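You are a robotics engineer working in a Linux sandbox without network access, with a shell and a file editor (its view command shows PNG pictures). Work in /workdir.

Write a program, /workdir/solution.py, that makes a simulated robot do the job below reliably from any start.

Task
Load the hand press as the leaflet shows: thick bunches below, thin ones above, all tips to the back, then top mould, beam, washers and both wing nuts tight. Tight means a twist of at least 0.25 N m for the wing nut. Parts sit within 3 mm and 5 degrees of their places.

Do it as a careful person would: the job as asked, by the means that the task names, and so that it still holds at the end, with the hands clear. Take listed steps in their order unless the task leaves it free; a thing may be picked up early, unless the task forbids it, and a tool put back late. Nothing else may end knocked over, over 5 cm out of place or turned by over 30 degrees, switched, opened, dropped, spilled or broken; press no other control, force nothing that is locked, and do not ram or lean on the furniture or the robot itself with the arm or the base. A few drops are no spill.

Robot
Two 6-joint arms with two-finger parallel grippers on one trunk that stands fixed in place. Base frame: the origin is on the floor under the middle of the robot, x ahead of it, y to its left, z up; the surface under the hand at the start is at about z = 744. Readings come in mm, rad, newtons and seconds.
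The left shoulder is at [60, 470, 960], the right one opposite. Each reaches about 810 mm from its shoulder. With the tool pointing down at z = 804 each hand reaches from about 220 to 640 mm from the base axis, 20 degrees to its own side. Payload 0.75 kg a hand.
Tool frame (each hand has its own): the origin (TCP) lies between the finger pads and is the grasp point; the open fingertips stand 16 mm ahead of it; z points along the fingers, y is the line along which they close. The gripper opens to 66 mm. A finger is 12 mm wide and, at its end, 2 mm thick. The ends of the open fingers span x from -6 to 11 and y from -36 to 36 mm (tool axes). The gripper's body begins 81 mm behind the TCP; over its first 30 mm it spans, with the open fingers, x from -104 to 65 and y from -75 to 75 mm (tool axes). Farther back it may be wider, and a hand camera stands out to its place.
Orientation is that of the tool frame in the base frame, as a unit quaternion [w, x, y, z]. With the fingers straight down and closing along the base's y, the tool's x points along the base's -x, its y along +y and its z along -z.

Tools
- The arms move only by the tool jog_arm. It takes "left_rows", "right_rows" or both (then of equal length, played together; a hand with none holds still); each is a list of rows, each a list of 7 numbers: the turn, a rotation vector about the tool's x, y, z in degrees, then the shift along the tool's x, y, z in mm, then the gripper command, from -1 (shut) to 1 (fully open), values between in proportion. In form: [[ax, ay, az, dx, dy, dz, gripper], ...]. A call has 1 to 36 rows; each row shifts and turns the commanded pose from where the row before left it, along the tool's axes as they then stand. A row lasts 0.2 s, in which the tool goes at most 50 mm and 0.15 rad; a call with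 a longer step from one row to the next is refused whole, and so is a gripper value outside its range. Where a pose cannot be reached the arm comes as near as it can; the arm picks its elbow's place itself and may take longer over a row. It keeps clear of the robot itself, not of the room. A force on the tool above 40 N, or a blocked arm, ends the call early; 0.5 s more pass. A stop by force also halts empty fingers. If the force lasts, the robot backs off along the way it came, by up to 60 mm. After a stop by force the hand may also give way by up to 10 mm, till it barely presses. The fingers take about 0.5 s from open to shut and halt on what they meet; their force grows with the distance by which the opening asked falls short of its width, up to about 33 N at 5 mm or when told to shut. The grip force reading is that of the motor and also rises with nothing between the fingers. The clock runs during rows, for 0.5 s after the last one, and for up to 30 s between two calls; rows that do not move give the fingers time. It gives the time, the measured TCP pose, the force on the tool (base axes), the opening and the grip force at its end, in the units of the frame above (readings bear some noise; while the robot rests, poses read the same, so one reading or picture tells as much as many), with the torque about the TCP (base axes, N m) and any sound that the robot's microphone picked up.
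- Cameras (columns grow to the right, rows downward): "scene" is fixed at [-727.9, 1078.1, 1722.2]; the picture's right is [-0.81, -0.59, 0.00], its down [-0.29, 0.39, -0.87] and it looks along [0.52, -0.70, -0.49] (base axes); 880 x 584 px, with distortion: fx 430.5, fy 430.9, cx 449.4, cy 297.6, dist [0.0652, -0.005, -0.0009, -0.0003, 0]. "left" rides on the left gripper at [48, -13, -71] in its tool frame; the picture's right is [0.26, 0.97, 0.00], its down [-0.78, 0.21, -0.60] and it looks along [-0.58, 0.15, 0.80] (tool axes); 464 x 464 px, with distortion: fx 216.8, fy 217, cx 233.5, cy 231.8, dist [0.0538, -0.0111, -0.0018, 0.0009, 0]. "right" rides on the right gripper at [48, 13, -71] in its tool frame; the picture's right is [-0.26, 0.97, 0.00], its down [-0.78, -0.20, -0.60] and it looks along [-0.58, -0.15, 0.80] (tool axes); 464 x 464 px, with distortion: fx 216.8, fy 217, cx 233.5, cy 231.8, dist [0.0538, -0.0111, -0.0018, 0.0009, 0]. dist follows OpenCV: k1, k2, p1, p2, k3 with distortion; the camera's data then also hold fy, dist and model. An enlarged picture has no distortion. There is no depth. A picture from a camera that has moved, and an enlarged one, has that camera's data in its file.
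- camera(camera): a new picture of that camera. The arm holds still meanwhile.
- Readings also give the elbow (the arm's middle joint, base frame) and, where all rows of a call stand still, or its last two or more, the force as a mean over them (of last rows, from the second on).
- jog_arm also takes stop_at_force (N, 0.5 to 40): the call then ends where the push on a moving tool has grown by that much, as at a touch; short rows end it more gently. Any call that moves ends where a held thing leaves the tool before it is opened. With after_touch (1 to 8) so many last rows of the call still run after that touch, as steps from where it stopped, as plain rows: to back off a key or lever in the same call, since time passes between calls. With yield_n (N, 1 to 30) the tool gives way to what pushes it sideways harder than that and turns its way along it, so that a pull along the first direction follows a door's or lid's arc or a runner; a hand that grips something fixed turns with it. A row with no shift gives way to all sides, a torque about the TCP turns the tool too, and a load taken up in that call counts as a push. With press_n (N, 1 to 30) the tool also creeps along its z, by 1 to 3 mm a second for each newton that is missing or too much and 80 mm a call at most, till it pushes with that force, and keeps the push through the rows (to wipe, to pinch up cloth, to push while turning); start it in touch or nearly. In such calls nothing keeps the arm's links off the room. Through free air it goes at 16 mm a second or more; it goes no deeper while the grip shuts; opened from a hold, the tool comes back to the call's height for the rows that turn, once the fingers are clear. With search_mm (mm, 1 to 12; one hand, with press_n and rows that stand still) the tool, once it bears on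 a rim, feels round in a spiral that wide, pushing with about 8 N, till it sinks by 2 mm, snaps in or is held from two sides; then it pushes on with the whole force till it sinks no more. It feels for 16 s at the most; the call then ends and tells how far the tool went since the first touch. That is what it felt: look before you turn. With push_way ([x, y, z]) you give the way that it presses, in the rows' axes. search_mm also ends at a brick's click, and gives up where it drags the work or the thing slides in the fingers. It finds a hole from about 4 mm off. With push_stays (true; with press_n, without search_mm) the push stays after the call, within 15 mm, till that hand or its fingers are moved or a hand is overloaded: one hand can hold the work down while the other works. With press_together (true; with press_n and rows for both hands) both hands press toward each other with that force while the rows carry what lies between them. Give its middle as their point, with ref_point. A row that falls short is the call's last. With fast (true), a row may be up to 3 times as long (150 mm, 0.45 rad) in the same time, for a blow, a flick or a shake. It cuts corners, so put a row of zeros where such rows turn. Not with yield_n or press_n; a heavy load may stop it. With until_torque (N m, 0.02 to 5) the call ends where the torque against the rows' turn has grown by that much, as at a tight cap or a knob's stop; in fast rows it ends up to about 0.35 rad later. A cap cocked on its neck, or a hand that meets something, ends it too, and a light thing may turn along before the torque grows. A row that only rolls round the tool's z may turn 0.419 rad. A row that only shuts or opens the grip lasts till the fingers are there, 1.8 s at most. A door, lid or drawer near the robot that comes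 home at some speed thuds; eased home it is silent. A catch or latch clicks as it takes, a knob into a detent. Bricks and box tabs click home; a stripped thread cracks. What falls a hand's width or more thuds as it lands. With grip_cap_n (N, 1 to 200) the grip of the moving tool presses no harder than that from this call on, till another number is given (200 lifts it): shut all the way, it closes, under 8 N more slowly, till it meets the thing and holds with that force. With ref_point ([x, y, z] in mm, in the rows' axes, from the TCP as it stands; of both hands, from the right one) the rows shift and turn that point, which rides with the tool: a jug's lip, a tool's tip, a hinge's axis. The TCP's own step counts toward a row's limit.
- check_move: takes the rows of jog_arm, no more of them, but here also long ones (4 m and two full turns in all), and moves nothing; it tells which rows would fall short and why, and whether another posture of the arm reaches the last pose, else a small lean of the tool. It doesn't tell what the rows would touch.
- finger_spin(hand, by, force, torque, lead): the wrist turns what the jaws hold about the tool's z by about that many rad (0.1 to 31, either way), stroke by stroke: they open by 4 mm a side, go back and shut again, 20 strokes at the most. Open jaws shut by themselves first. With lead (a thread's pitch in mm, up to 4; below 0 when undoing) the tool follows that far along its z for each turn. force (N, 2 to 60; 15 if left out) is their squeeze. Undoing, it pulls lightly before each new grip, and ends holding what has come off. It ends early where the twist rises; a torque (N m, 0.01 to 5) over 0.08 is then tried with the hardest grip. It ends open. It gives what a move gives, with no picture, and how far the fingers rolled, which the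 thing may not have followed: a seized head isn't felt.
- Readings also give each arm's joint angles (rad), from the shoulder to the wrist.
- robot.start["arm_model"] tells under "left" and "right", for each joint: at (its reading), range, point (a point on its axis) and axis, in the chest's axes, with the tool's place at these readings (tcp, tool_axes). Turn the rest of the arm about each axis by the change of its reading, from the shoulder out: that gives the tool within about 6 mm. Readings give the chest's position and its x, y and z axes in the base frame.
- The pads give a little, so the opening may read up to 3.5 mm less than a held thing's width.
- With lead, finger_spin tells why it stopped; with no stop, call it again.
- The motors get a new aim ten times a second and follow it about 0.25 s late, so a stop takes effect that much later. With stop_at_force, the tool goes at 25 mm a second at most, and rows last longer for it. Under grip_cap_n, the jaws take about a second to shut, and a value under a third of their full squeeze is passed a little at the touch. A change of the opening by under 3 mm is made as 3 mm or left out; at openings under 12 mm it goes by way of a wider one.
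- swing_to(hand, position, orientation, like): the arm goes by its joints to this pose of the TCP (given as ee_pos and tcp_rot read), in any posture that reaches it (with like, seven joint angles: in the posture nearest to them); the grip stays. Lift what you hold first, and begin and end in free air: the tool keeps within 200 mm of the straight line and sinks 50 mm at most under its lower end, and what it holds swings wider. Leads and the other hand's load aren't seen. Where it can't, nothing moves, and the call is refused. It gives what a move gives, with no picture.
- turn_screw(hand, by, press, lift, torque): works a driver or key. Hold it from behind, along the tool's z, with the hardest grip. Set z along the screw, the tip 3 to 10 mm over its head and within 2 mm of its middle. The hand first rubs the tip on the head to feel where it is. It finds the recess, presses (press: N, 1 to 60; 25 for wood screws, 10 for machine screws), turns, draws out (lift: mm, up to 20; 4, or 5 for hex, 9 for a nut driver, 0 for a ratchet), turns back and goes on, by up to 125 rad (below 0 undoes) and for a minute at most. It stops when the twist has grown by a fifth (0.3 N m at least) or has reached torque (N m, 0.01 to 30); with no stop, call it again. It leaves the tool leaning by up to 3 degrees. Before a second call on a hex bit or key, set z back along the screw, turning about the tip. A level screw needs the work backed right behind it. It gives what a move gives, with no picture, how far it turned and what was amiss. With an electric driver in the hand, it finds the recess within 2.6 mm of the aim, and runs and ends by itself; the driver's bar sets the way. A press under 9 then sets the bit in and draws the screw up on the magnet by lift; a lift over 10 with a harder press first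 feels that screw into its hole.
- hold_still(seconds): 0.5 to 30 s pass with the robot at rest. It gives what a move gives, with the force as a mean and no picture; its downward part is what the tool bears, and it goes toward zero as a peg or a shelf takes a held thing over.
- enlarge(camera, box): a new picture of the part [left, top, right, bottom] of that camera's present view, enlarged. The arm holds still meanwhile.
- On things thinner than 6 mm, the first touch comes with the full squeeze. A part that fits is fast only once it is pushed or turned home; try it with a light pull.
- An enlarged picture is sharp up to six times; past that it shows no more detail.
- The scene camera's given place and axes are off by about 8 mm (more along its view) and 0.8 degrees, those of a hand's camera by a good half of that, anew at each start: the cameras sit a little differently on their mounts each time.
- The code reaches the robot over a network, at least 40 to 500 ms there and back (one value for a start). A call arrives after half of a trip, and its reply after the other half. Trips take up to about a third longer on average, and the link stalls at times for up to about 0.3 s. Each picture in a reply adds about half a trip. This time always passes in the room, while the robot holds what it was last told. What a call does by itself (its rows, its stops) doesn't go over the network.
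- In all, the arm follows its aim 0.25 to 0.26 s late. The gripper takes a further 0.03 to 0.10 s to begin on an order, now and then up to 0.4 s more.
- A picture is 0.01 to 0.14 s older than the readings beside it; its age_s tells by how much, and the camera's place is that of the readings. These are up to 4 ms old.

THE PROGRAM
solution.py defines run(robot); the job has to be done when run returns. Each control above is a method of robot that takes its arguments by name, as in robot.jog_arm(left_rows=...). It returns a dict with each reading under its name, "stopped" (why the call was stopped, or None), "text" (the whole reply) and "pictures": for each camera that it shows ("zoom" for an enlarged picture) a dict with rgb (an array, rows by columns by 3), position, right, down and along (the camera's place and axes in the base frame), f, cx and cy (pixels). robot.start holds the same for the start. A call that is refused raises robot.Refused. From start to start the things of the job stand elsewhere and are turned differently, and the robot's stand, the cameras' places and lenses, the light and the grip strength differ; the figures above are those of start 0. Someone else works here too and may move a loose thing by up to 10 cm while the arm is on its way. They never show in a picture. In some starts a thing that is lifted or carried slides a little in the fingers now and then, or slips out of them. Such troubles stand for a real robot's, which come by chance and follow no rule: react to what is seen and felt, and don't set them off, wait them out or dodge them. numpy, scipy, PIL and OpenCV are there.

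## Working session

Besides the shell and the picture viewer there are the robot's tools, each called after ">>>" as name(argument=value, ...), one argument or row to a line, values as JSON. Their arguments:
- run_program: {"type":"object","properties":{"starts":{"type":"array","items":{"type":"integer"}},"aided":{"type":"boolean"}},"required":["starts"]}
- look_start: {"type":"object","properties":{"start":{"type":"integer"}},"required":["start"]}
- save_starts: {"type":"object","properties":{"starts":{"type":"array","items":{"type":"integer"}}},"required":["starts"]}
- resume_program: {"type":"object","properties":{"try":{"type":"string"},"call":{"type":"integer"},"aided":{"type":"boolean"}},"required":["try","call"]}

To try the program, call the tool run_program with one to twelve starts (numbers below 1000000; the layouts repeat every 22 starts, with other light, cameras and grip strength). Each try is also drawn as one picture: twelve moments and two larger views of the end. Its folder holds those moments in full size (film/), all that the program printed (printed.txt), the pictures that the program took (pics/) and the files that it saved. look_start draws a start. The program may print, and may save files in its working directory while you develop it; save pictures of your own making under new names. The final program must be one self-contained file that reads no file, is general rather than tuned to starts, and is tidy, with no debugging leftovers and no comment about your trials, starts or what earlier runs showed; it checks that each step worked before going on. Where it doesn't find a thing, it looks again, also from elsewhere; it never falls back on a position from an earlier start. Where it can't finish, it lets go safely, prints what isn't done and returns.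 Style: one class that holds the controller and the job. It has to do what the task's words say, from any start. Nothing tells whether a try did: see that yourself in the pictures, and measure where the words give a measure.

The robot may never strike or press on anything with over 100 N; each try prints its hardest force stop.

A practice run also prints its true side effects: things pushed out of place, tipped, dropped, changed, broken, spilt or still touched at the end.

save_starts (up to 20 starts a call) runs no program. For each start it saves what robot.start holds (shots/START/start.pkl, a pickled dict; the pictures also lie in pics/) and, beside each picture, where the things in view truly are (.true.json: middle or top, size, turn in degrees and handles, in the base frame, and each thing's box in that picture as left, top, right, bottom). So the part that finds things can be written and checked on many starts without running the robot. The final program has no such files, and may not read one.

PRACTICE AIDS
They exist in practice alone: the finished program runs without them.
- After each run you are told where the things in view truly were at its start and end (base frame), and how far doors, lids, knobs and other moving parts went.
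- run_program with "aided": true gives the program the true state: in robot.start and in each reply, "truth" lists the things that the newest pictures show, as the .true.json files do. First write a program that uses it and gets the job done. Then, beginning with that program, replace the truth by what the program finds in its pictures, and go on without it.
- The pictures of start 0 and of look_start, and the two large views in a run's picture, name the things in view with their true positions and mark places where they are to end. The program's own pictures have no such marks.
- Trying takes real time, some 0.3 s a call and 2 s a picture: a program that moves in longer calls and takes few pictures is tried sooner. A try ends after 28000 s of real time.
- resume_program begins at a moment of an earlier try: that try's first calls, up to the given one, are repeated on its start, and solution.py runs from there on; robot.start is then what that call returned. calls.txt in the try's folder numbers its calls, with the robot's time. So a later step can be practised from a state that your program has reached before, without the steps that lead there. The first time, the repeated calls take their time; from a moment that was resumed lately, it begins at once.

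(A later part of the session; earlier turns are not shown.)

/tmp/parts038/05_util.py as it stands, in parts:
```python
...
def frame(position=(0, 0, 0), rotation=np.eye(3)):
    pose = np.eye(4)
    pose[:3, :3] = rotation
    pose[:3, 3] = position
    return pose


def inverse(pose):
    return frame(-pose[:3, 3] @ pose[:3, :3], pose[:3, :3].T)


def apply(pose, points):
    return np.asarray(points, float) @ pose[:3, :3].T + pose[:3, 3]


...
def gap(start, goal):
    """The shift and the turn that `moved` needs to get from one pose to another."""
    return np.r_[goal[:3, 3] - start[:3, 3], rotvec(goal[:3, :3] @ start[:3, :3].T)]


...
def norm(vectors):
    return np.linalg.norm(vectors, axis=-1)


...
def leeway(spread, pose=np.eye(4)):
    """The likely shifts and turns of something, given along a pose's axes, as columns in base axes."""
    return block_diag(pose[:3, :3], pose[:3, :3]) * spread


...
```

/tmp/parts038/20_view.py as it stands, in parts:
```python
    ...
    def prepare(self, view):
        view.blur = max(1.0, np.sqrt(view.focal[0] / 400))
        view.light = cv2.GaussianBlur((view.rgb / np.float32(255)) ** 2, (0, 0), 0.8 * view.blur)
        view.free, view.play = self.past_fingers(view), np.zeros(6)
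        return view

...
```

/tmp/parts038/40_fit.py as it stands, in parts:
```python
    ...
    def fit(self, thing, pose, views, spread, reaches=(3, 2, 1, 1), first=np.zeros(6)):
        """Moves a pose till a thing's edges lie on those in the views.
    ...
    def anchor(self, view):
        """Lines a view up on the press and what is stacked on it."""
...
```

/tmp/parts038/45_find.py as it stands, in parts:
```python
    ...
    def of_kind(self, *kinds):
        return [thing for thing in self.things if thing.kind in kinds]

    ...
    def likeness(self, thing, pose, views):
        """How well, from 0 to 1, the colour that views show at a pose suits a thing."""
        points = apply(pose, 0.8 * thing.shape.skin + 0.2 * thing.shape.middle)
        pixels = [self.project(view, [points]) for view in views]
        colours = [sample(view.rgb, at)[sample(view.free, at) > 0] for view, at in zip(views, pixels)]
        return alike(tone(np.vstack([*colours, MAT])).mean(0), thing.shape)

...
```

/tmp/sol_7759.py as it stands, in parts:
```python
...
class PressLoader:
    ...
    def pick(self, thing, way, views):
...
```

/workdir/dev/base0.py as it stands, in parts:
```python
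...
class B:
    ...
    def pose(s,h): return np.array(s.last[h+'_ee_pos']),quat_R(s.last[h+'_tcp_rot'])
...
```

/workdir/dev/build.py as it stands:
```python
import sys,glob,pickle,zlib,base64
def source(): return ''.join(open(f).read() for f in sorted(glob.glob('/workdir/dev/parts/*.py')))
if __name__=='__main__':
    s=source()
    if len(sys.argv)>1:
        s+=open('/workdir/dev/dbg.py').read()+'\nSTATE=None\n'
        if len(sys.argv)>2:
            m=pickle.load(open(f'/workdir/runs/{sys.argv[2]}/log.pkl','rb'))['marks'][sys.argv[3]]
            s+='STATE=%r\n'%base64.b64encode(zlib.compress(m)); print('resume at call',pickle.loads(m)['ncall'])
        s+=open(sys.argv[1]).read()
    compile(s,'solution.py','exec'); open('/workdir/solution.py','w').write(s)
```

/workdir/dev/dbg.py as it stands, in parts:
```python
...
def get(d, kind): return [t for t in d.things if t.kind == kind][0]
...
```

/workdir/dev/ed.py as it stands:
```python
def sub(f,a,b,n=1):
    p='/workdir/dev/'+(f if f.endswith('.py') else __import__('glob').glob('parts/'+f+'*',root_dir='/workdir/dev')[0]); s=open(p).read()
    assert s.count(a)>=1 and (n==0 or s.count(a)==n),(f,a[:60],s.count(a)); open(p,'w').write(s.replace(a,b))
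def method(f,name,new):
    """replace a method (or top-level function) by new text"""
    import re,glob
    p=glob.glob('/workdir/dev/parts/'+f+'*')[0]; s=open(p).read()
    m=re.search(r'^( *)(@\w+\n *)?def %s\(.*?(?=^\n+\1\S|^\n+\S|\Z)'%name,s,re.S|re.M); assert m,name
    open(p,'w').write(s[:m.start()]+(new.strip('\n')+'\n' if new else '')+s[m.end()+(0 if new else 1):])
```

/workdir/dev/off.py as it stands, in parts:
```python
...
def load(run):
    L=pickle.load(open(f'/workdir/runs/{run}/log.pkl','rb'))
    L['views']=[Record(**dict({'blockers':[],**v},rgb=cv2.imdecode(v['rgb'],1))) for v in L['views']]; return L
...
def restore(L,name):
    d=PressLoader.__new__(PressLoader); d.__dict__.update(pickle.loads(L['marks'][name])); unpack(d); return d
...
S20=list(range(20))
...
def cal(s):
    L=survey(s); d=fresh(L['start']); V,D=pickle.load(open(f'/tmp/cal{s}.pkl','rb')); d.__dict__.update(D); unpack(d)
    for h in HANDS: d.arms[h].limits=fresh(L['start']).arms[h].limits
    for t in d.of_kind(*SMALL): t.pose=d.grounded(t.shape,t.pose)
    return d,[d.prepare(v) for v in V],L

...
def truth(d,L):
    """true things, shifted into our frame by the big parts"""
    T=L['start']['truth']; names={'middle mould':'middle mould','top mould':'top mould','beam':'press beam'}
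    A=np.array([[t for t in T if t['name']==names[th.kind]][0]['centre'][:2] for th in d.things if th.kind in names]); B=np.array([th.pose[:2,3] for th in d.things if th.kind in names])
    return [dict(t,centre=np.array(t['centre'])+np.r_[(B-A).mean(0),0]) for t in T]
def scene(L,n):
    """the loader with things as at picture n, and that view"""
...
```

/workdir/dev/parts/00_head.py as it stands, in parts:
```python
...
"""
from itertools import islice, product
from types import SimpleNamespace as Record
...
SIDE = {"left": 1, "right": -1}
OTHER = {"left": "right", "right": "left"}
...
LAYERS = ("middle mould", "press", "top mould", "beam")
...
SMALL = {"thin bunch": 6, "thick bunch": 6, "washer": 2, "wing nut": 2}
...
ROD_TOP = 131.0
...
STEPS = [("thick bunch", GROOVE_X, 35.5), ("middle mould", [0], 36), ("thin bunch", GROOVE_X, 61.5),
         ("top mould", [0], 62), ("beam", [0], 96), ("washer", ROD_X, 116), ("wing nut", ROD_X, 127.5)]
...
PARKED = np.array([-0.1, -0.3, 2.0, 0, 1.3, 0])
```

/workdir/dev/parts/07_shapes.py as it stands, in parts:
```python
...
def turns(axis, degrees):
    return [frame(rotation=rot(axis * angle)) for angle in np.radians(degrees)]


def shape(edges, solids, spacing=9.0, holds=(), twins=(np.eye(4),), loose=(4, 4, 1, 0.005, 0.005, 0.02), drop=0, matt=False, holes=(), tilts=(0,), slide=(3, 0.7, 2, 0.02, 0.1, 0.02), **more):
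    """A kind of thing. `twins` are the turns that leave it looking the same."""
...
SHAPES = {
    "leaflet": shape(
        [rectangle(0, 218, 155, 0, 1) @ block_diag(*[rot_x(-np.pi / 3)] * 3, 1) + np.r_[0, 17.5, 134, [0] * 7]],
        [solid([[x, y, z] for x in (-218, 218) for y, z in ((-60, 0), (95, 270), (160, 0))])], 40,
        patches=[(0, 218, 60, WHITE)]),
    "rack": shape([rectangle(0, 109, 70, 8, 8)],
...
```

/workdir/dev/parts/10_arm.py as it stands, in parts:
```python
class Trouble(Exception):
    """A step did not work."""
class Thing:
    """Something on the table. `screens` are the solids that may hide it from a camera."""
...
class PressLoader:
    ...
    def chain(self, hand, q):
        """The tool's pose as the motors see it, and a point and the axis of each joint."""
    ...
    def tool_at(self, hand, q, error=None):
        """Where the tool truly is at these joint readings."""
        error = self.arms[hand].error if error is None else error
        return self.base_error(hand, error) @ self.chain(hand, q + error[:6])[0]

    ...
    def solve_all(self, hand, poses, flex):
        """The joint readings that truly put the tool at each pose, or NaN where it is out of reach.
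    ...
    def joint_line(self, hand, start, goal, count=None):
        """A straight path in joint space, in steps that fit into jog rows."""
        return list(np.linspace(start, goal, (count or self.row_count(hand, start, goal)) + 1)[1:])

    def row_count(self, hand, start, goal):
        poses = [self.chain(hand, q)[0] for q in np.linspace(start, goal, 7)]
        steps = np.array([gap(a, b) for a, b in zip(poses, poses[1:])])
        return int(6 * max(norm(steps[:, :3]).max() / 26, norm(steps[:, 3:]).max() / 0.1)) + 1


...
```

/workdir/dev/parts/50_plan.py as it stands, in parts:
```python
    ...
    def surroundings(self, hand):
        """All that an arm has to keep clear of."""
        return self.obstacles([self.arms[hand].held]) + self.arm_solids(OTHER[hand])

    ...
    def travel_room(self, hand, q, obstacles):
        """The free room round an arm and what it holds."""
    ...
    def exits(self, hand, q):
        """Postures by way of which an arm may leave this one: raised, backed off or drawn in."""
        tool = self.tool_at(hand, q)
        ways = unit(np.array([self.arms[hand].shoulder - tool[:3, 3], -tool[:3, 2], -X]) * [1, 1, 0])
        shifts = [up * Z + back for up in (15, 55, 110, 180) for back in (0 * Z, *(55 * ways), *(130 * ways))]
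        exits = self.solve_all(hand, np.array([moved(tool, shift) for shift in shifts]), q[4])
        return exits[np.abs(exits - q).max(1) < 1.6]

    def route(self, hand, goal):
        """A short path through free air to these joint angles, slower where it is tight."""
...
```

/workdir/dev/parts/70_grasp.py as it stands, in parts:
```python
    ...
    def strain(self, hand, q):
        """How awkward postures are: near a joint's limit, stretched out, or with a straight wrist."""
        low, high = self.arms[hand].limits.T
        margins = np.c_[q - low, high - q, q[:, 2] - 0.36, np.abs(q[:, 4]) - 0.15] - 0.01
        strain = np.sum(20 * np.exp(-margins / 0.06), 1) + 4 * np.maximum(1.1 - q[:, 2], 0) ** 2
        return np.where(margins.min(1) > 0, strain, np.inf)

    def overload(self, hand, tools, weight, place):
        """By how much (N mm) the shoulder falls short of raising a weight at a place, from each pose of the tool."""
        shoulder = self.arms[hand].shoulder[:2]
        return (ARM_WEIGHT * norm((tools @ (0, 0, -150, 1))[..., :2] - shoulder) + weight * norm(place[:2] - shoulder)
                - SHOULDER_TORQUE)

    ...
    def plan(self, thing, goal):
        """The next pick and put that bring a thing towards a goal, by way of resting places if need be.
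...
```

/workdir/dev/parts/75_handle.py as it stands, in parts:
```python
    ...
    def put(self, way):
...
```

```bash
cd /workdir/dev && sed -n 143,159p parts/07_shapes.py; ./lr 038_start16 60 200 | cut -c1-130 | head -12; ./lr 038_start1 296 400 | cut -c1-130 | head -24; cat ov.py
```

```text
    return Record(edges=np.vstack(edges), solids=solids, skin=points, middle=(points.min(0) + points.max(0)) / 2, holds=holds,
                  size=norm(np.ptp(points, axis=0)) / 2, loose=loose, twins=np.array(twins), drop=drop, matt=matt, tilts=tilts, slide=slide, holes=np.outer(holes, X), **more)


def bunch(radius, colour, tint):
    """A bunch about its middle, with its tip towards +y."""
    heights, laid = np.r_[-60:38:6, 40:64:2.5], rot_x(-np.pi / 2)
    profile = np.array([(-65, 1), (34, 1), (42, 0.92), (50, 0.75), (58, 0.5), (65, 0.2)]) * (1, radius)
    edges = np.vstack([flanks(0, heights, np.interp(heights, *zip(*profile))),
                       circle(0, -radius, -65, -100, 24), circle(0, 0.2 * radius, 65, 10, 8)])
    holds = [hold for y in (0, -17, 17, -34, 34, 43, -50)
             for hold in pinches((90, -90), -4.5, (-1, 1), 2 * radius, 2 * radius + 8, (0, y), abs(y / 17) ** 3)]
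    holds += pinches((90, -90), -1.5, (-1, 1), 2 * radius, 2 * radius + 8, cost=60, sink=2)
    return shape([edges @ block_diag(*[laid.T] * 3, 1)], placed([lathe(0, profile)], frame(rotation=laid)),
                 5, holds, turns(Y, np.arange(0, 360, 10)), radius=radius, weight=0.2, squeeze=5, drop=10, matt=True, lies_on=("rack", "board", "press", "middle mould"), colour=colour, tint=tint, spot=(radius, 63),
                 rests=[moved(turn, radius * Z) for turn in turns(Z, (0, 180))], loose=(4, 4, 3, 0.07, 0.07, 0.06))

[61] hover 0.81 56 [-0.98 0.28 0.19] [27.75 1.36]
[64] at grasp [0.73 -0.26 0.19 0 -0.01 -0]
[65] shut 20.0 5.8
[67] STOPPED stopped in row 8 (left hand): the held thing left the tool
[67] TROUBLE stopped in row 8 (left hand): the held thing left the tool
[73] inspect thick bunch 0.5 52 [11.4 8.72 -9.63] 0.6 46.88
[79] inspect thick bunch 0.43 51 [11.99 8.42 -8.57] 0.59 47.21
[115] inspect thick bunch 0.57 49 [11.24 9.06 -9.98] 0.6 47.26
[152] inspect thick bunch 0.52 51 [11.19 8.88 -9.65] 0.61 45.89
[152] TROUBLE the thick bunch is nowhere to be seen
[157] inspect thick bunch 0.48 52 [11.46 9 -10.16] 0.62 46.44
[163] inspect thick bunch 0.41 37 [-13.07 7.62 -10.21] 0.6 46.32
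[298] inspect middle mould 0.96 198 [0.7 -1.19 -0] 0.97 12.77
[298] plan left 19.15 True [0 -4.87 38.24] [374.3 58.4 731.4 -91.1 0.1 1]
[301] hover 0.94 121 [-0.26 -0.15 -0.04] [-55.87 -0.25]
[304] at grasp [-0.35 -0.29 0.65 0 0 0]
[305] shut 17.2 33.5
[307] STOPPED stopped in row 24 (left hand): the held thing left the tool
[307] ODD {'heard': 'thud'}
[307] TROUBLE stopped in row 24 (left hand): the held thing left the tool
[311] inspect middle mould 0.22 34 [0.1 -0.52 0.03] 1.0 0.0
[315] inspect middle mould 0.87 163 [0.54 -0.49 0.2] 0.96 0.0
[315] plan left 23.44 True [0 -8.48 30.78] [327.5 -154.8 744.5 -144 9.4 65.3]
[319] hover 0.69 86 [1 -1.13 0.27] [58.55 2.36]
[322] at grasp [-0.01 -1.07 3.02 -0.01 0 0]
[323] shut 17.2 33.3
[324] STOPPED stopped in row 4 (left hand):  at 40 N
[326] STOPPED stopped in row 13 (left hand): the held thing left the tool
[326] ODD {'heard': 'thud'}
[326] TROUBLE stopped in row 13 (left hand): the held thing left the tool
[331] inspect middle mould 0.44 79 [-9.54 6.47 -1.24] 0.97 27.46
[335] inspect middle mould 0.42 70 [4.63 5.18 0.28] 0.97 28.44
[371] inspect middle mould 0.46 79 [-2.5 -7.78 0.09] 0.97 27.67
"""ov.py run kind size cols n...: overlay of the pose known at the NEXT picture-less moment (refit offline from the logged pose)"""
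from off import *
L=load(sys.argv[1]); d=restore(L,list(L['marks'])[0]) if L['marks'] else None; sz=int(sys.argv[3]); ims=[]
for a in sys.argv[5:]:
    lo,hi=map(int,(a.split('-')*2)[:2])
    for v in L['views']:
        if lo<=v.n<=hi:
            d.prepare(v); T=[Thing(k,p) for k,p in v.things if any(w in k for w in sys.argv[2].split(','))]
            F=[(Thing(k,p),p) for n,k,p in L.get('fits',[]) if v.n in n][-1:]
            im=overlay(d,v,[(t,t.pose) for t in T],sz/len(v.rgb))
            for th,pose in F:
                for u in d.shown_edges(v,th,pose)[1]: cv2.circle(im,tuple(np.round(((u+.5)*sz/len(v.rgb)-.5)*8).astype(int)),6,(255,0,255),-1,cv2.LINE_AA,3)
            cv2.putText(im,str(v.n),(3,14),0,.5,(0,255,255),1); ims.append(im)
mosaic(ims,int(sys.argv[4]))
```

```bash
cd /workdir/dev && cat > r1.py <<'E'
from off import *
from multiprocessing import Pool
cv2.setNumThreads(1)
def one(s):
    d,V,L=cal(s); out='%2d'%s; f=f'/tmp/mv{s}.pkl'; C=pickle.load(open(f,'rb')) if os.path.exists(f) and not os.environ.get('F') else {}
    for kind,xs,z in STEPS:
        for x,th in zip(xs,d.of_kind(kind)):
            goal=d.press.pose@frame((x,0,z))
            for k in range(4*(kind in LAYERS)):
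                if (kind,k) not in C: C[kind,k]=d.plan(th,goal)
                m=C[kind,k]; h=m.pick.hand; a=d.arms[h]; d.arms[OTHER[h]].q=PARKED
                a.q=m.pick.over; a.held=th; a.hold=inverse(m.pick.hold.pose); a.grip=0; a.load=th.shape.weight; d.reading[h+'_opening']=m.pick.hold.width; t0=time.time()
                try:
                    P=np.array([a.q,*d.route(h,m.put.over)]); T=np.array([d.tool_at(h,q) for q in P]); H=T@a.hold
                    ov=np.array([d.overload(h,t,a.load,p[:3,3]) for t,p in zip(T,H)]); up=np.diff(P[:,1])<-1e-3
                    out+=' %s%s t%d h%d n%d'%(kind[0],'*'*int(P[0,4]*P[-1,4]<0),np.degrees(np.arccos(H[:,2,2].min())),H[:,2,3].max()-d.table,len(P))
                    if up.any() and ov[:-1][up].max()>150: out+=' O%d/%.2f'%(ov[:-1][up].max(),-np.diff(P[:,1])[up&(ov[:-1]>150)].sum())
                except Trouble: out+=' %s XXX'%kind[0]
                out+=' %.0fs'%(time.time()-t0)*(time.time()-t0>4)+';'; a.held=None; a.load=0; th.pose=m.put.pose
                if m.put.goal: break
            th.pose=goal; th.done=True
    print(out,flush=True); pickle.dump(C,open(f,'wb'))
with Pool(2) as p: p.map(one,list(map(int,sys.argv[1:])) or S20,1)
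E
./py r1.py | sort -n
```

```text
 0 m t0 h160 n16; t t11 h216 n37 O173/0.04; t t0 h161 n16; b* t29 h288 n46;
 1 m* t31 h326 n42 O429/0.08; t t8 h216 n48 O320/0.11; t t0 h161 n16; b* t56 h325 n56 5s;
 2 m t0 h160 n15; t t16 h215 n37 O547/0.11; t t0 h160 n16; b* t52 h255 n51;
 3 m* t23 h256 n35; t t4 h216 n47 O379/0.13; t t0 h161 n16; b t6 h216 n41 4s; b t1 h161 n15;
 4 m t0 h161 n15; t t18 h201 n30; b t29 h201 n47;
 5 m t0 h161 n16; t* t76 h861 n77 O831/0.60; t t0 h146 n41; t* t27 h255 n34; b t31 h558 n50 9s;
 6 m t36 h255 n55; t t112 h474 n69; b t25 h200 n43;
 7 m t25 h200 n42; t* t30 h394 n53 6s; b t0 h201 n25;
 8 m* t30 h256 n39 O765/0.18; t t17 h201 n36 O567/0.23; t t12 h146 n41 O293/0.10; t* t30 h201 n34; b t2 h51 n19; b* t24 h326 n47;
 9 m t0 h161 n15; t t7 h180 n31; b t26 h200 n44;
10 m t2 h161 n14; t t4 h215 n29 O773/0.31; b* t25 h259 n44;
11 m* t35 h255 n49; t t16 h205 n29; b* t44 h255 n49;
12 m* t17 h256 n32; t t13 h215 n30; b t20 h577 n49 12s; b t0 h148 n7;
13 m* t44 h222 n39; t* t84 h870 n72 10s; b t25 h201 n43;
14 m t4 h200 n16; t t4 h216 n42 O197/0.05; b t31 h200 n45;
15 m* t84 h250 n75; t t25 h263 n34; b t28 h256 n45;
16 m t0 h160 n16; t t0 h216 n48 9s; t t0 h200 n17; b t3 h256 n26;
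17 m t0 h201 n14; t t28 h213 n31 O818/0.21; b t21 h585 n50 12s;
18 m t0 h161 n15; t t14 h216 n51 O265/0.12; t t1 h256 n18 O512/0.11; b t1 h242 n22; b* t116 h330 n76;
19 m* t38 h256 n44; t t19 h618 n54 10s; b t2 h256 n25;
```

```bash
cd /workdir/dev && cat > e.py <<'E'
from ed import *
method('50','route','''
    def low_stops(self, hand, start, goal):
        """Postures between two others that keep a held thing low and the same way up."""
        hold = self.arms[hand].hold
        a, b = (self.tool_at(hand, q) @ hold for q in (start, goal))
        heights = (min(a[2, 3], b[2, 3]) + 30, self.table + ROD_TOP + 45)
        poses = np.vstack([frame((*place, height)) @ turns(Z, range(0, 360, 24)) @ frame(rotation=b[:3, :3])
                           for place in np.linspace(a[:2, 3], b[:2, 3], 4) for height in heights])
        stops = np.vstack([self.solve_all(hand, poses @ inverse(hold), flex) for flex in (1, -1)])
        return stops[self.strain(hand, stops) < 20]

    def burden(self, hand, stops):
        """What it costs to carry a thing from each stop to each other: tilted, high, or raised at a far reach."""
        arm, sign = self.arms[hand], -SIDE[hand]
        tools = np.array([self.tool_at(hand, q) for q in stops])
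        places = (tools @ arm.hold)[:, :3, 3]
        excess = np.maximum([self.overload(hand, tool, arm.load, place) for tool, place in zip(tools, places)], 0)
        cost = (0.1 * np.maximum(excess, excess[:, None]) * np.maximum(stops[:, None, 1] - stops[:, 1], 0)
                + np.maximum(places[:, 2] - self.table - 180, 0) / 60)
        for share in (0.25, 0.5, 0.75, 1):
            q = (share * stops + (1 - share) * stops[:, None]).reshape(-1, 6)
            up = Rotation.from_euler("ZYZ", q[:, 3:] * (sign, 1, sign)).apply(arm.hold[:3, 2])
            upright = up[:, 2] * np.cos(q[:, 1] + q[:, 2]) - up[:, 0] * np.sin(q[:, 1] + q[:, 2])
            cost += 2 * arm.load * (arm.held.kind in LAYERS) * (1 - upright.reshape(cost.shape))
        return cost

    def route(self, hand, goal):
        """A short path through free air to these joint angles, slower where it is tight."""
        arm, start, obstacles = self.arms[hand], self.arms[hand].q, self.surroundings(hand)
        ends = [(self.chain(hand, q)[0], self.travel_room(hand, q, obstacles)) for q in (start, goal)]
        folded = [np.r_[q[0], -0.3, bend, q[3:]] for q in np.linspace(start, goal, 3) for bend in (1.2, 1.8)]
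        stops = np.vstack([start, goal, self.exits(hand, start), self.exits(hand, goal), folded,
                           *(self.low_stops(hand, start, goal) if arm.held else ())])
        costs = 0.1 + norm((stops - stops[:, None]) * (1, 1, 0.7, 0.4, 0.4, 0.3))
        costs += self.burden(hand, stops) if arm.held else 0

        def clear(q, care):
            tool = self.chain(hand, q)[0]
            needs = (min(room - 2, 0.7 * room) + 0.15 * care * norm(gap(end, tool) * np.repeat([1, 50], 3))
                     for end, room in ends)
            return self.travel_room(hand, q, obstacles) >= min(25 * care, *needs)

        @cache
        def passable(a, b, care):
            line = np.linspace(stops[a], stops[b], 2 * self.row_count(hand, stops[a], stops[b]) + 1)
            return all(clear(q, care) for q in np.random.default_rng(0).permutation(line))

        for care in (1, 0.3):
            lengths = np.where([clear(q, care) for q in stops], costs, np.inf)
            while (before := dijkstra(lengths, indices=0, return_predecessors=True)[1])[1] >= 0:
                path, k = [], 1
                while k and passable(before[k], k, care):
                    path, k = self.joint_line(hand, stops[before[k]], stops[k]) + path, before[k]
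                if not k:
                    return [q for a, b in zip([start, *path], path) for q in np.linspace(
                        a, b, 3 if self.travel_room(hand, (a + b) / 2, obstacles) < 20 else 2)[1:]]
                lengths[before[k], k] = np.inf
        raise Trouble("no free way for the arm")
''')
sub('00','from itertools','from functools import cache\nfrom itertools')
E
python3 e.py; ./py r1.py | sort -n
```

```text
 0 m t0 h160 n16; t t5 h176 n37 O173/0.01; t t0 h175 n16; b* t13 h178 n37;
 1 m* t13 h210 n28; t t3 h176 n43; t t0 h175 n16; b* t11 h217 n45;
 2 m t0 h160 n15; t t14 h175 n47 O409/0.12; t t0 h176 n17; b* t18 h214 n46;
 3 m* t5 h189 n25; t t3 h176 n45; t t0 h161 n16; b t1 h176 n33; b t0 h176 n15;
 4 m t0 h161 n15; t t3 h175 n27; b t12 h175 n40;
 5 m t0 h161 n16; t* t8 h202 n42 O660/0.10; t t0 h176 n37; t* t6 h194 n29; b t11 h204 n51;
 6 m t14 h176 n45; t t15 h176 n69; b t8 h176 n40;
 7 m t8 h176 n40; t* t7 h176 n32; b t0 h176 n22;
 8 m* t12 h215 n30; t t18 h177 n59 O334/0.11; t t10 h176 n41 O230/0.02; t* t13 h176 n28; b t2 h51 n19; b* t7 h190 n31;
 9 m t0 h161 n15; t t3 h181 n27; b t4 h176 n39;
10 m t2 h161 n14; t t2 h176 n44 O836/0.24; b* t19 h223 n40;
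11 m* t10 h182 n30; t t8 h177 n27; b* t14 h177 n43;
12 m* t8 h205 n27; t t4 h176 n31; b t5 h177 n39; b t0 h162 n6;
13 m* t20 h183 n43; t* t36 h409 n53; b t5 h176 n40;
14 m t3 h160 n15; t t1 h175 n38 O197/0.04; b t12 h176 n39;
15 m* t29 h176 n80; t t2 h176 n28; b t9 h176 n39;
16 m t0 h160 n16; t t0 h176 n45 4s; t t0 h175 n16; b t1 h176 n22;
17 m t0 h176 n15; t t13 h187 n39 O352/0.11; b t5 h176 n40;
18 m t0 h161 n15; t t13 h176 n49; t t0 h175 n16; b t2 h176 n21; b* t66 h326 n82;
19 m* t8 h176 n33; t t14 h202 n45; b t1 h176 n23;
```

```bash
cd /workdir/dev && cat > k1.py <<'E'
from off import *
from multiprocessing import Pool
cv2.setNumThreads(1)
def one(run):
    run=os.path.basename(run); L=load(run); R=[]
    if not L['marks']: return R
    d=restore(L,list(L['marks'])[0]); V={v.n:v for v in L['views']}; F={n[-1]:(n,k,p) for n,k,p in L.get('fits',[])}; E={e['n']:e for e in L['log']}
    off=truth(d,L)[0]['centre']-L['start']['truth'][0]['centre'] if 'truth' in L['start'] and list(L['marks'])[0]=='0' else None
    if off is None: return R
    for l in open(f'/workdir/runs/{run}/log.txt'):
        if ' inspect ' in l or ' SEAT ' in l:
            n=int(l[1:].split()[0])
            if n not in F or F[n][1] not in SMALL: continue
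            ns,k,p=F[n]; w=l.split(k)[1].split(); vs=[d.prepare(Record(**vars(V[i]))) for i in ns]
            T=[t for i in ns for t in E[i]['r'].get('truth',[]) if k in t['name']]
            e=min([norm((t['centre']+off-apply(p,SHAPES[k].middle))[:2]) for t in T]+[99])
            R.append((run,n,k,'SEAT' in l,float(w[0]),int(w[1])/len(SHAPES[k].edges)/2,d.likeness(Thing(k,p),p,vs),e))
    return R
with Pool(2) as p: R=sum(p.map(one,sorted(glob.glob('/workdir/runs/0'+sys.argv[1]+'_*')),1),[])
pickle.dump(R,open('/tmp/k1.pkl','wb'))
for k in SMALL:
    G=np.array([r[4:7] for r in R if r[2]==k and r[7]<7 and not r[3]]); print(k,len(G),np.percentile(G,[0,2,10,50],axis=0).T.round(2).tolist())
    print('  low good',[(r[0][9:],r[1],r[4],round(r[5],2),round(float(r[6]),2)) for r in R if r[2]==k and r[7]<7 and not r[3] and (r[4]<.62 or r[6]<.3 or r[5]<.3)][:12])
    B=sorted([r for r in R if r[2]==k and r[7]>=7 and not r[3]],key=lambda r:-r[4]*r[6]); print('  bad',len(B),[(r[0][1:3]+r[0][8:],r[1],r[4],round(r[5],2),round(float(r[6]),2),int(r[7])) for r in B[:9]])
E
./py k1.py '3[58]'
```

```text
thin bunch 156 [[0.63, 0.64, 0.68, 0.82], [0.41, 0.51, 0.53, 0.64], [0.74, 0.75, 0.82, 0.95]]
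  low good []
  bad 42 [('38t17', 528, 0.99, 0.79, 0.95, 7), ('38t3', 817, 0.94, 0.77, 0.94, 7), ('35t3', 402, 0.94, 0.76, 0.93, 7), ('38t3', 830, 0.97, 0.78, 0.9, 7), ('38t17', 423, 0.93, 0.75, 0.87, 9), ('38t10', 641, 0.85, 0.69, 0.95, 8), ('38t3', 799, 0.88, 0.62, 0.91, 7), ('35t3', 449, 0.91, 0.74, 0.88, 7), ('38t17', 377, 0.92, 0.74, 0.87, 8)]
thick bunch 241 [[0.52, 0.58, 0.73, 0.83], [0.4, 0.44, 0.55, 0.65], [0.58, 0.6, 0.77, 0.87]]
  low good [('10', 146, 0.52, 0.42, 0.95), ('10', 153, 0.55, 0.45, 0.95), ('10', 162, 0.57, 0.46, 0.96), ('10', 169, 0.56, 0.45, 0.96), ('10', 206, 0.53, 0.43, 0.96), ('10', 244, 0.58, 0.47, 0.96), ('4', 257, 0.59, 0.44, 0.84), ('4', 263, 0.58, 0.44, 0.84), ('4', 300, 0.58, 0.44, 0.8), ('4', 337, 0.59, 0.45, 0.84)]
  bad 55 [('35t10', 267, 0.95, 0.73, 0.91, 8), ('38t10', 340, 0.91, 0.74, 0.94, 8), ('35t10', 307, 0.95, 0.74, 0.9, 7), ('35t3', 170, 0.94, 0.72, 0.9, 7), ('38t10', 383, 0.85, 0.69, 0.97, 7), ('38t10', 98, 0.88, 0.67, 0.94, 7), ('38t3', 206, 0.92, 0.74, 0.86, 7), ('38t3', 233, 0.94, 0.76, 0.84, 7), ('35t3', 118, 0.86, 0.7, 0.85, 8)]
washer 15 [[1.0, 1.0, 1.0, 1.0], [0.53, 0.53, 0.53, 0.54], [0.81, 0.82, 0.86, 0.96]]
  low good []
  bad 13 [('38t11', 605, 1.0, 0.54, 0.99, 55), ('38t18', 641, 1.0, 0.54, 0.98, 99), ('38t2', 755, 1.0, 0.53, 0.98, 55), ('38t3', 1071, 1.0, 0.55, 0.98, 53), ('38t12', 737, 1.0, 0.55, 0.96, 56), ('35t19', 578, 1.0, 0.75, 0.96, 99), ('35t19', 557, 1.0, 0.56, 0.95, 99), ('38t10', 758, 1.0, 0.56, 0.95, 54), ('38t4', 725, 1.0, 0.55, 0.93, 55)]Traceback (most recent call last):
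  File "/workdir/dev/k1.py", line 22, in <module>
    G=np.array([r[4:7] for r in R if r[2]==k and r[7]<7 and not r[3]]); print(k,len(G),np.percentile(G,[0,2,10,50],axis=0).T.round(2).tolist())
                                                                                       ~~~~~~~~~~~~~^^^^^^^^^^^^^^^^^^^^^^
    return _quantile_unchecked(
        a, q, axis, out, overwrite_input, method, keepdims, weights)
    return _ureduce(a,
                    func=_quantile_ureduce_func,
    ...<5 lines>...
                    overwrite_input=overwrite_input,
                    method=method)
    r = func(a, **kwargs)
    result = _quantile(arr,
                       quantiles=q,
    ...<2 lines>...
                       out=out,
                       weights=wgt)
    slices_having_nans = np.isnan(arr[-1, ...])
                                  ~~~^^^^^^^^^
IndexError: index -1 is out of bounds for axis 0 with size 0
```

```bash
cd /workdir/dev && cat > k2.py <<'E'
import pickle,numpy as np
R=pickle.load(open('/tmp/k1.pkl','rb'))
B=sorted([r for r in R if 'bunch' in r[2] and r[7]>=13 and not r[3]],key=lambda r:-r[4]*r[6]); print(len(B),' '.join('%s/%d %s %.2f %.2f L%.2f e%d;'%(r[0][1:3]+r[0][8:],r[1],r[2][:5],*r[4:]) for r in B[:24]))
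for k in ('washer','wing nut'): print(k,np.percentile([r[4:7] for r in R if r[2]==k and r[4]>.62 and not r[3]],[0,5,50],axis=0).T.round(2).tolist())
for k in ('thick','thin','washer'): print('SEAT',k,np.percentile([r[4:7] for r in R if k in r[2] and r[3]],[0,2,10,50],axis=0).T.round(2).tolist())
E
./py k2.py; grep -h hover /workdir/runs/038_*/log.txt | awk '$4<0.62{printf "%s/%s ",$4,$5}'
```

```text
48 35t12/38 thick 0.56 0.42 L0.86 e25; 38t3/462 thin  0.51 0.36 L0.84 e99; 38t3/468 thin  0.50 0.34 L0.80 e99; 38t10/65 thick 0.41 0.30 L0.98 e17; 38t3/761 thin  0.49 0.33 L0.81 e99; 35t17/239 thick 0.46 0.36 L0.86 e33; 38t3/547 thin  0.46 0.33 L0.81 e99; 38t3/632 thin  0.44 0.28 L0.84 e99; 38t3/542 thin  0.45 0.31 L0.78 e99; 35t3/366 thin  0.39 0.31 L0.86 e99; 38t3/627 thin  0.44 0.31 L0.73 e99; 38t3/712 thin  0.39 0.30 L0.77 e99; 38t3/505 thin  0.38 0.30 L0.78 e99; 38t3/718 thin  0.35 0.25 L0.83 e99; 38t3/674 thin  0.34 0.23 L0.79 e99; 38t3/638 thin  0.32 0.20 L0.84 e99; 38t3/589 thin  0.34 0.23 L0.79 e99; 35t3/360 thin  0.42 0.34 L0.63 e99; 38t3/553 thin  0.28 0.23 L0.80 e99; 38t3/725 thin  0.33 0.22 L0.67 e99; 35t19/154 thick 0.23 0.19 L0.83 e44; 38t16/493 thick 0.65 0.32 L0.18 e68; 38t16/236 thick 0.49 0.29 L0.21 e51; 38t16/115 thick 0.57 0.28 L0.17 e68;
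washer [[1.0, 1.0, 1.0], [0.53, 0.53, 0.55], [0.81, 0.86, 0.96]]
wing nut [[0.79, 0.84, 0.91], [0.44, 0.5, 0.58], [0.17, 0.22, 0.82]]
SEAT thick [[0.6, 0.68, 0.74, 0.87], [0.15, 0.2, 0.27, 0.36], [0.54, 0.57, 0.65, 0.78]]
SEAT thin [[0.56, 0.7, 0.77, 0.89], [0.14, 0.21, 0.29, 0.38], [0.58, 0.62, 0.67, 0.84]]
SEAT washer [[0.93, 0.93, 0.94, 0.98], [0.45, 0.49, 0.56, 0.64], [0.48, 0.5, 0.54, 0.83]]
0.54/36 0.0/0 0.12/8 0.0/0 0.02/1 0.56/20 0.53/20 0.59/20 
```

```bash
cd /workdir/dev && cat > k3.py <<'E'
from off import *
from multiprocessing import Pool
cv2.setNumThreads(1)
R=pickle.load(open('/tmp/k1.pkl','rb')); TI=[(5,-5,0),(5,-5.3,0),(5,-5.6,0)]
def one(run):
    L=load(run); O=[]; V={v.n:v for v in L['views']}; F={n[-1]:(n,k,p) for n,k,p in L.get('fits',[])}
    for r in R:
        if r[0]==run and r[2]=='thick bunch':
            ns,k,p=F[r[1]]; d,_=scene(L,r[1]); vs=[d.prepare(Record(**vars(V[i]))) for i in ns]; [d.anchor(v) for v in vs]
            th=min(d.of_kind(k),key=lambda t:norm(t.middle-p[:3,3])); th.screens=d.obstacles([th,*d.of_kind('rack','board')]); o=[]
            for t in TI:
                th.shape.tint=t; f=d.fit(th,p,vs,leeway(th.shape.loose,p)); p0=f.pose if not o else p0; o+=[f.share,norm(gap(p0,f.pose)[:3])]
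            O.append((r[3],r[7],r[6],*o))
    return O
with Pool(2) as p: O=np.array(sum(p.map(one,sorted({r[0] for r in R if r[0][:3]=='038'}),1),[]))
for name,m in (('insp',(O[:,0]==0)&(O[:,1]<13)),('seat',O[:,0]==1)):
    print(name,m.sum()); print(np.percentile(O[m,3::2],[0,2,5,10,50],axis=0).T, np.percentile(O[m,6::2],[50,95,100],axis=0).T.round(2).tolist())
m=(O[:,0]==0)&(O[:,1]>13); print(np.percentile(O[m,3::2],[50,90,100],axis=0).T.tolist(), np.percentile(O[m&(O[:,2]>.4),3::2],[50,90,100],axis=0).T.tolist())
E
./py k3.py
```

```text
insp 135
[[0.51 0.54 0.59 0.69 0.83]
 [0.34 0.48 0.53 0.55 0.73]
 [0.22 0.39 0.41 0.46 0.62]] [[0.25, 1.12, 1.61], [0.53, 1.36, 3.33]]
seat 69
[[0.59 0.63 0.7  0.73 0.86]
 [0.53 0.55 0.59 0.66 0.83]
 [0.42 0.45 0.49 0.57 0.74]] [[0.14, 1.4, 2.45], [0.47, 2.55, 6.65]]
[[0.4631578947368421, 0.5962977813418873, 0.6547619047619048], [0.45031431334622823, 0.6204918032786884, 0.7681159420289855], [0.4574468085106383, 0.6946835443037974, 0.782608695652174]] [[0.20670766865270035, 0.3390159523351912, 0.37209302325581395], [0.15043214939120558, 0.23772001766450065, 0.2595419847328244], [0.09243424932185398, 0.13359476353343555, 0.14388489208633093]]
```

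```bash
cd /workdir/dev && cat parts/80_screw.py
```

```text
    # ------------------------------------------------------------------ screwing

    def easy_steps(self, hand, q, obstacles, opening):
        """Which steps of a joint path are smooth, well within reach and clear of everything."""
        easy = (self.strain(hand, q) < 4) & (q[:, 2] > 0.68)
        easy[easy] = [self.arm_room(hand, k, opening, obstacles) > 1 for k in q[easy]]
        return easy[1:] & easy[:-1] & smooth(q)

    def swing_nut(self, way, height, angle):
        """Turns a held nut about its rod by an angle, or as far as the arm easily can."""
        hand, arm, angles = way.hand, self.arms[way.hand], np.arange(0, angle, 0.05 * np.sign(angle))
        pose = level(way.pose, self.table + height)
        q = self.solve_all(hand, pose @ turns(Z, np.degrees(angles)) @ inverse(arm.hold), arm.q[4])
        easy = self.easy_steps(hand, q, self.obstacles([arm.held]), way.wide)
        easy[:easy.argmax()] = angle < 0
        if count := leading(easy & smooth(q)):
            self.follow({hand: list(q[:count + 1])}, free=angle > 0)
            way.pose = way.pose @ frame(rotation=rot_z(angles[count]))
        self.say('swing', angles[count], mm(gap(way.pose, arm.held.pose)), self.reading[hand + '_wrist_force'], self.opening(hand))  #DBG

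    def start_nut(self, way):
        """Sets a held nut on the tip of its rod and turns it till the thread takes it."""
        self.settle(way.hand, level(way.pose, self.table + ROD_TOP + 11) @ inverse(self.arms[way.hand].hold), 3, 3)
        self.swing_nut(way, ROD_TOP + 11, 1.0)
        self.find_rods(way)
        self.park(OTHER[way.hand])
        self.swing_nut(way, ROD_TOP - 4.5, -2.0)

    def sweeps(self, nut):
        """All clockwise sweeps that a hand can make round a nut, leaning at each step as suits the arm."""
        obstacles, sweeps, ring = self.obstacles([nut]), [], np.array(turns(Z, np.arange(360, -1, -4)))
        seat, poses = np.r_[nut.pose[:2, 3], self.table + NUT_SEAT], np.array([ring @ hold.pose for hold in NUT_GRIPS])
        for hand, flex in product(HANDS, (1, -1)):
            low, high = ([self.solve_all(hand, frame(seat + up * Z) @ row, flex) for row in poses] for up in (0, HOVER))
            best = (np.argmin([self.strain(hand, a) + self.strain(hand, b) + 3 * hold.cost
                               for a, b, hold in zip(low, high, NUT_GRIPS)], 0), np.arange(len(ring)))
            easy = np.tile(self.easy_steps(hand, np.array(low)[best], obstacles, OPEN) & smooth(np.array(high)[best]), 2)
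            sweeps += [Record(hand=hand, flex=flex, yaws=np.radians(-4 * run), poses=poses[best][run % (len(ring) - 1)])
                       for run in np.split(np.arange(len(easy)), np.flatnonzero(~easy) + 1)[1:]
                       if len(run) > 5 and run[0] < len(ring)]
        if not sweeps:
            raise Trouble("no hand can turn the wing nut")
        return sweeps

    def best_stroke(self, nut, most):
        """The sweep, and the step in it, that give the longest turn.

        Wings that lag behind the fingers bear on them. Near the seat only that part of a turn counts.
        """
        options, (play, most_lag) = [], (1, 1.35) if self.slack(nut) < 0.3 else (0.2, 1.7)
        for sweep in nut.sweeps:
            lag = wrap(heading(nut.pose[:3, 0]) - sweep.yaws - 0.7, np.pi) + 0.7
            worth = ((np.minimum(sweep.yaws - sweep.yaws[-1], most) - play * np.maximum(0.6 - lag, 0) + 0.2 - 0.1 * lag ** 2)
                     * ((lag > -0.3) & (lag < most_lag)) / (1 + 0.6 * self.parked(sweep.hand)))
            for tried, yaw in nut.vain:
                worth[(np.abs(sweep.yaws - yaw) < 0.15) & (tried is sweep)] /= 3
            options.append((worth.max(), sweep, worth.argmax()))
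        return max(options, key=lambda option: option[0])[1:]

    @staticmethod
    def wind(nut, angle):
        nut.pose = moved(nut.pose, LEAD * angle * Z, angle * Z)

    def read_nut(self, hand, nut):
        """Measures how far a nut has turned on its rod. Gives the height at which it is seen."""
        view = self.zoom(hand, apply(nut.pose, nut.shape.skin), 14)
        spread = leeway((0.4, 0.4, 2, 0.005, 0.005, 0.15))
        fit = self.refit(nut, [view], spread=spread)
        if fit.share < 0.75:
            fit = self.refit(nut, [view], nut.pose @ turns(Z, range(0, 180, 15)), spread)
        self.say('nut', fit.share, fit.met, mm(gap(nut.pose, fit.pose)), fit.pose[2, 3] - self.table)  #DBG
        if not self.convincing(nut, fit, 0.15):
            raise Trouble("the wing nut is not on its rod")
        self.wind(nut, wrap(gap(nut.pose, level(fit.pose, 0))[5], np.pi))
        return fit.pose[2, 3]

    def gauge(self, nut):
        """Measures from the side how high a nut stands."""
        hand = self.nearer_hand(nut.middle)
        self.park(OTHER[hand])
        self.face(hand, nut, 120, unit(self.arms[hand].shoulder - nut.middle) + 0.1 * Z)
        nut.pose[2, 3] = self.read_nut(hand, nut)

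    def slack(self, nut):
        """How far a nut stands above its seat."""
        return nut.pose[2, 3] - self.table - NUT_SEAT

    def twist(self, hand, nut, tools):
        """Turns a gripped nut clockwise, in short steps near its seat, and tells whether it has got tight."""
        arm, stops = self.arms[hand], 0
        q = self.solve_all(hand, tools, arm.q[4])
        q = list(q[:leading(smooth([arm.q, *q]))])
        while q and stops < 3:
            count, facing = int(np.clip((self.slack(nut) - 0.4) / LEAD / 0.07, 2, 34)), heading(self.tool(hand)[:3, 1])
            try:
                self.follow({hand: q[:count]}, free=False, rest=1, until_torque=1.5)
            except Trouble:
                count, stops = 2 + np.argmin(norm(q - arm.q)), stops + 1
            self.say('  tw', self.slack(nut), self.reading[hand + "_ft_torque"][2], self.opening(hand), arm.q[2], (self.tool(hand)[:3, 3] - self.tool_at(hand, q[:count][-1])[:3, 3]).round(), self.reading[hand + '_wrist_force'])  #DBG
            q = q[count:]
            self.wind(nut, wrap(heading(self.tool(hand)[:3, 1]) - facing))
            if self.reading[hand + "_ft_torque"][2] > TIGHT:
                return True
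        return False

    def stroke(self, nut, most):
        """Grips a nut, turns it by at most an angle and lets go. Tells whether it is tight."""
        (sweep, first), before = self.best_stroke(nut, most), self.slack(nut)
        hand, angles = sweep.hand, sweep.yaws[first] - sweep.yaws
        tools = np.array([frame(nut.pose[:3, 3] - LEAD * angle * Z) @ pose
                          for angle, pose in zip(angles, sweep.poses) if 0 <= angle <= most])
        self.park(OTHER[hand])
        self.arms[hand].grip = OPEN
        self.travel(hand, self.solve(hand, moved(tools[0], (HOVER - before) * Z), sweep.flex))
        self.settle(hand, tools[0], 2, 1.5, 4)
        self.set_grip(hand, 13 if before < 0.7 else 16, 1, grip_cap_n=200 if before < 0.7 else 14)
        lag = np.degrees(wrap(heading(nut.pose[:3, 0]) - sweep.yaws[first] - 0.7, np.pi) + 0.7).round()  #DBG
        o = self.opening(hand)  #DBG
        tight = self.twist(hand, nut, frame(-Z) @ tools)
        self.set_grip(hand, OPEN, 1, grip_cap_n=200)
        self.lift(hand)
        self.read_nut(hand, nut)
        self.say('stroke', hand, sweep.flex, 'lag', lag, np.degrees(np.arccos(-tools[[0, len(tools) // 2, -1], 2, 2])).round(), 4 * len(tools) - 4, o, round(np.degrees((before - self.slack(nut)) / LEAD)), self.slack(nut), tight)  #DBG
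        if before - self.slack(nut) < 0.2 * LEAD:
            nut.vain.append((sweep, sweep.yaws[first]))
        return tight

    def screw(self, nut, slack):
        """Runs a nut down till it stands that far above its seat or is tight. Tells whether it is tight."""
        nut.sweeps, nut.vain, gauged = self.sweeps(nut), [], ROD_TOP
        for _ in range(120):
            if self.slack(nut) < gauged - max(1, 0.6 * gauged):
                self.gauge(nut)
                gauged = self.slack(nut)
                self.say('GAUGE', gauged)  #DBG
            if self.slack(nut) < slack + 0.1:
                break
            if self.stroke(nut, (self.slack(nut) - slack) / LEAD):
                return True
        return False
```

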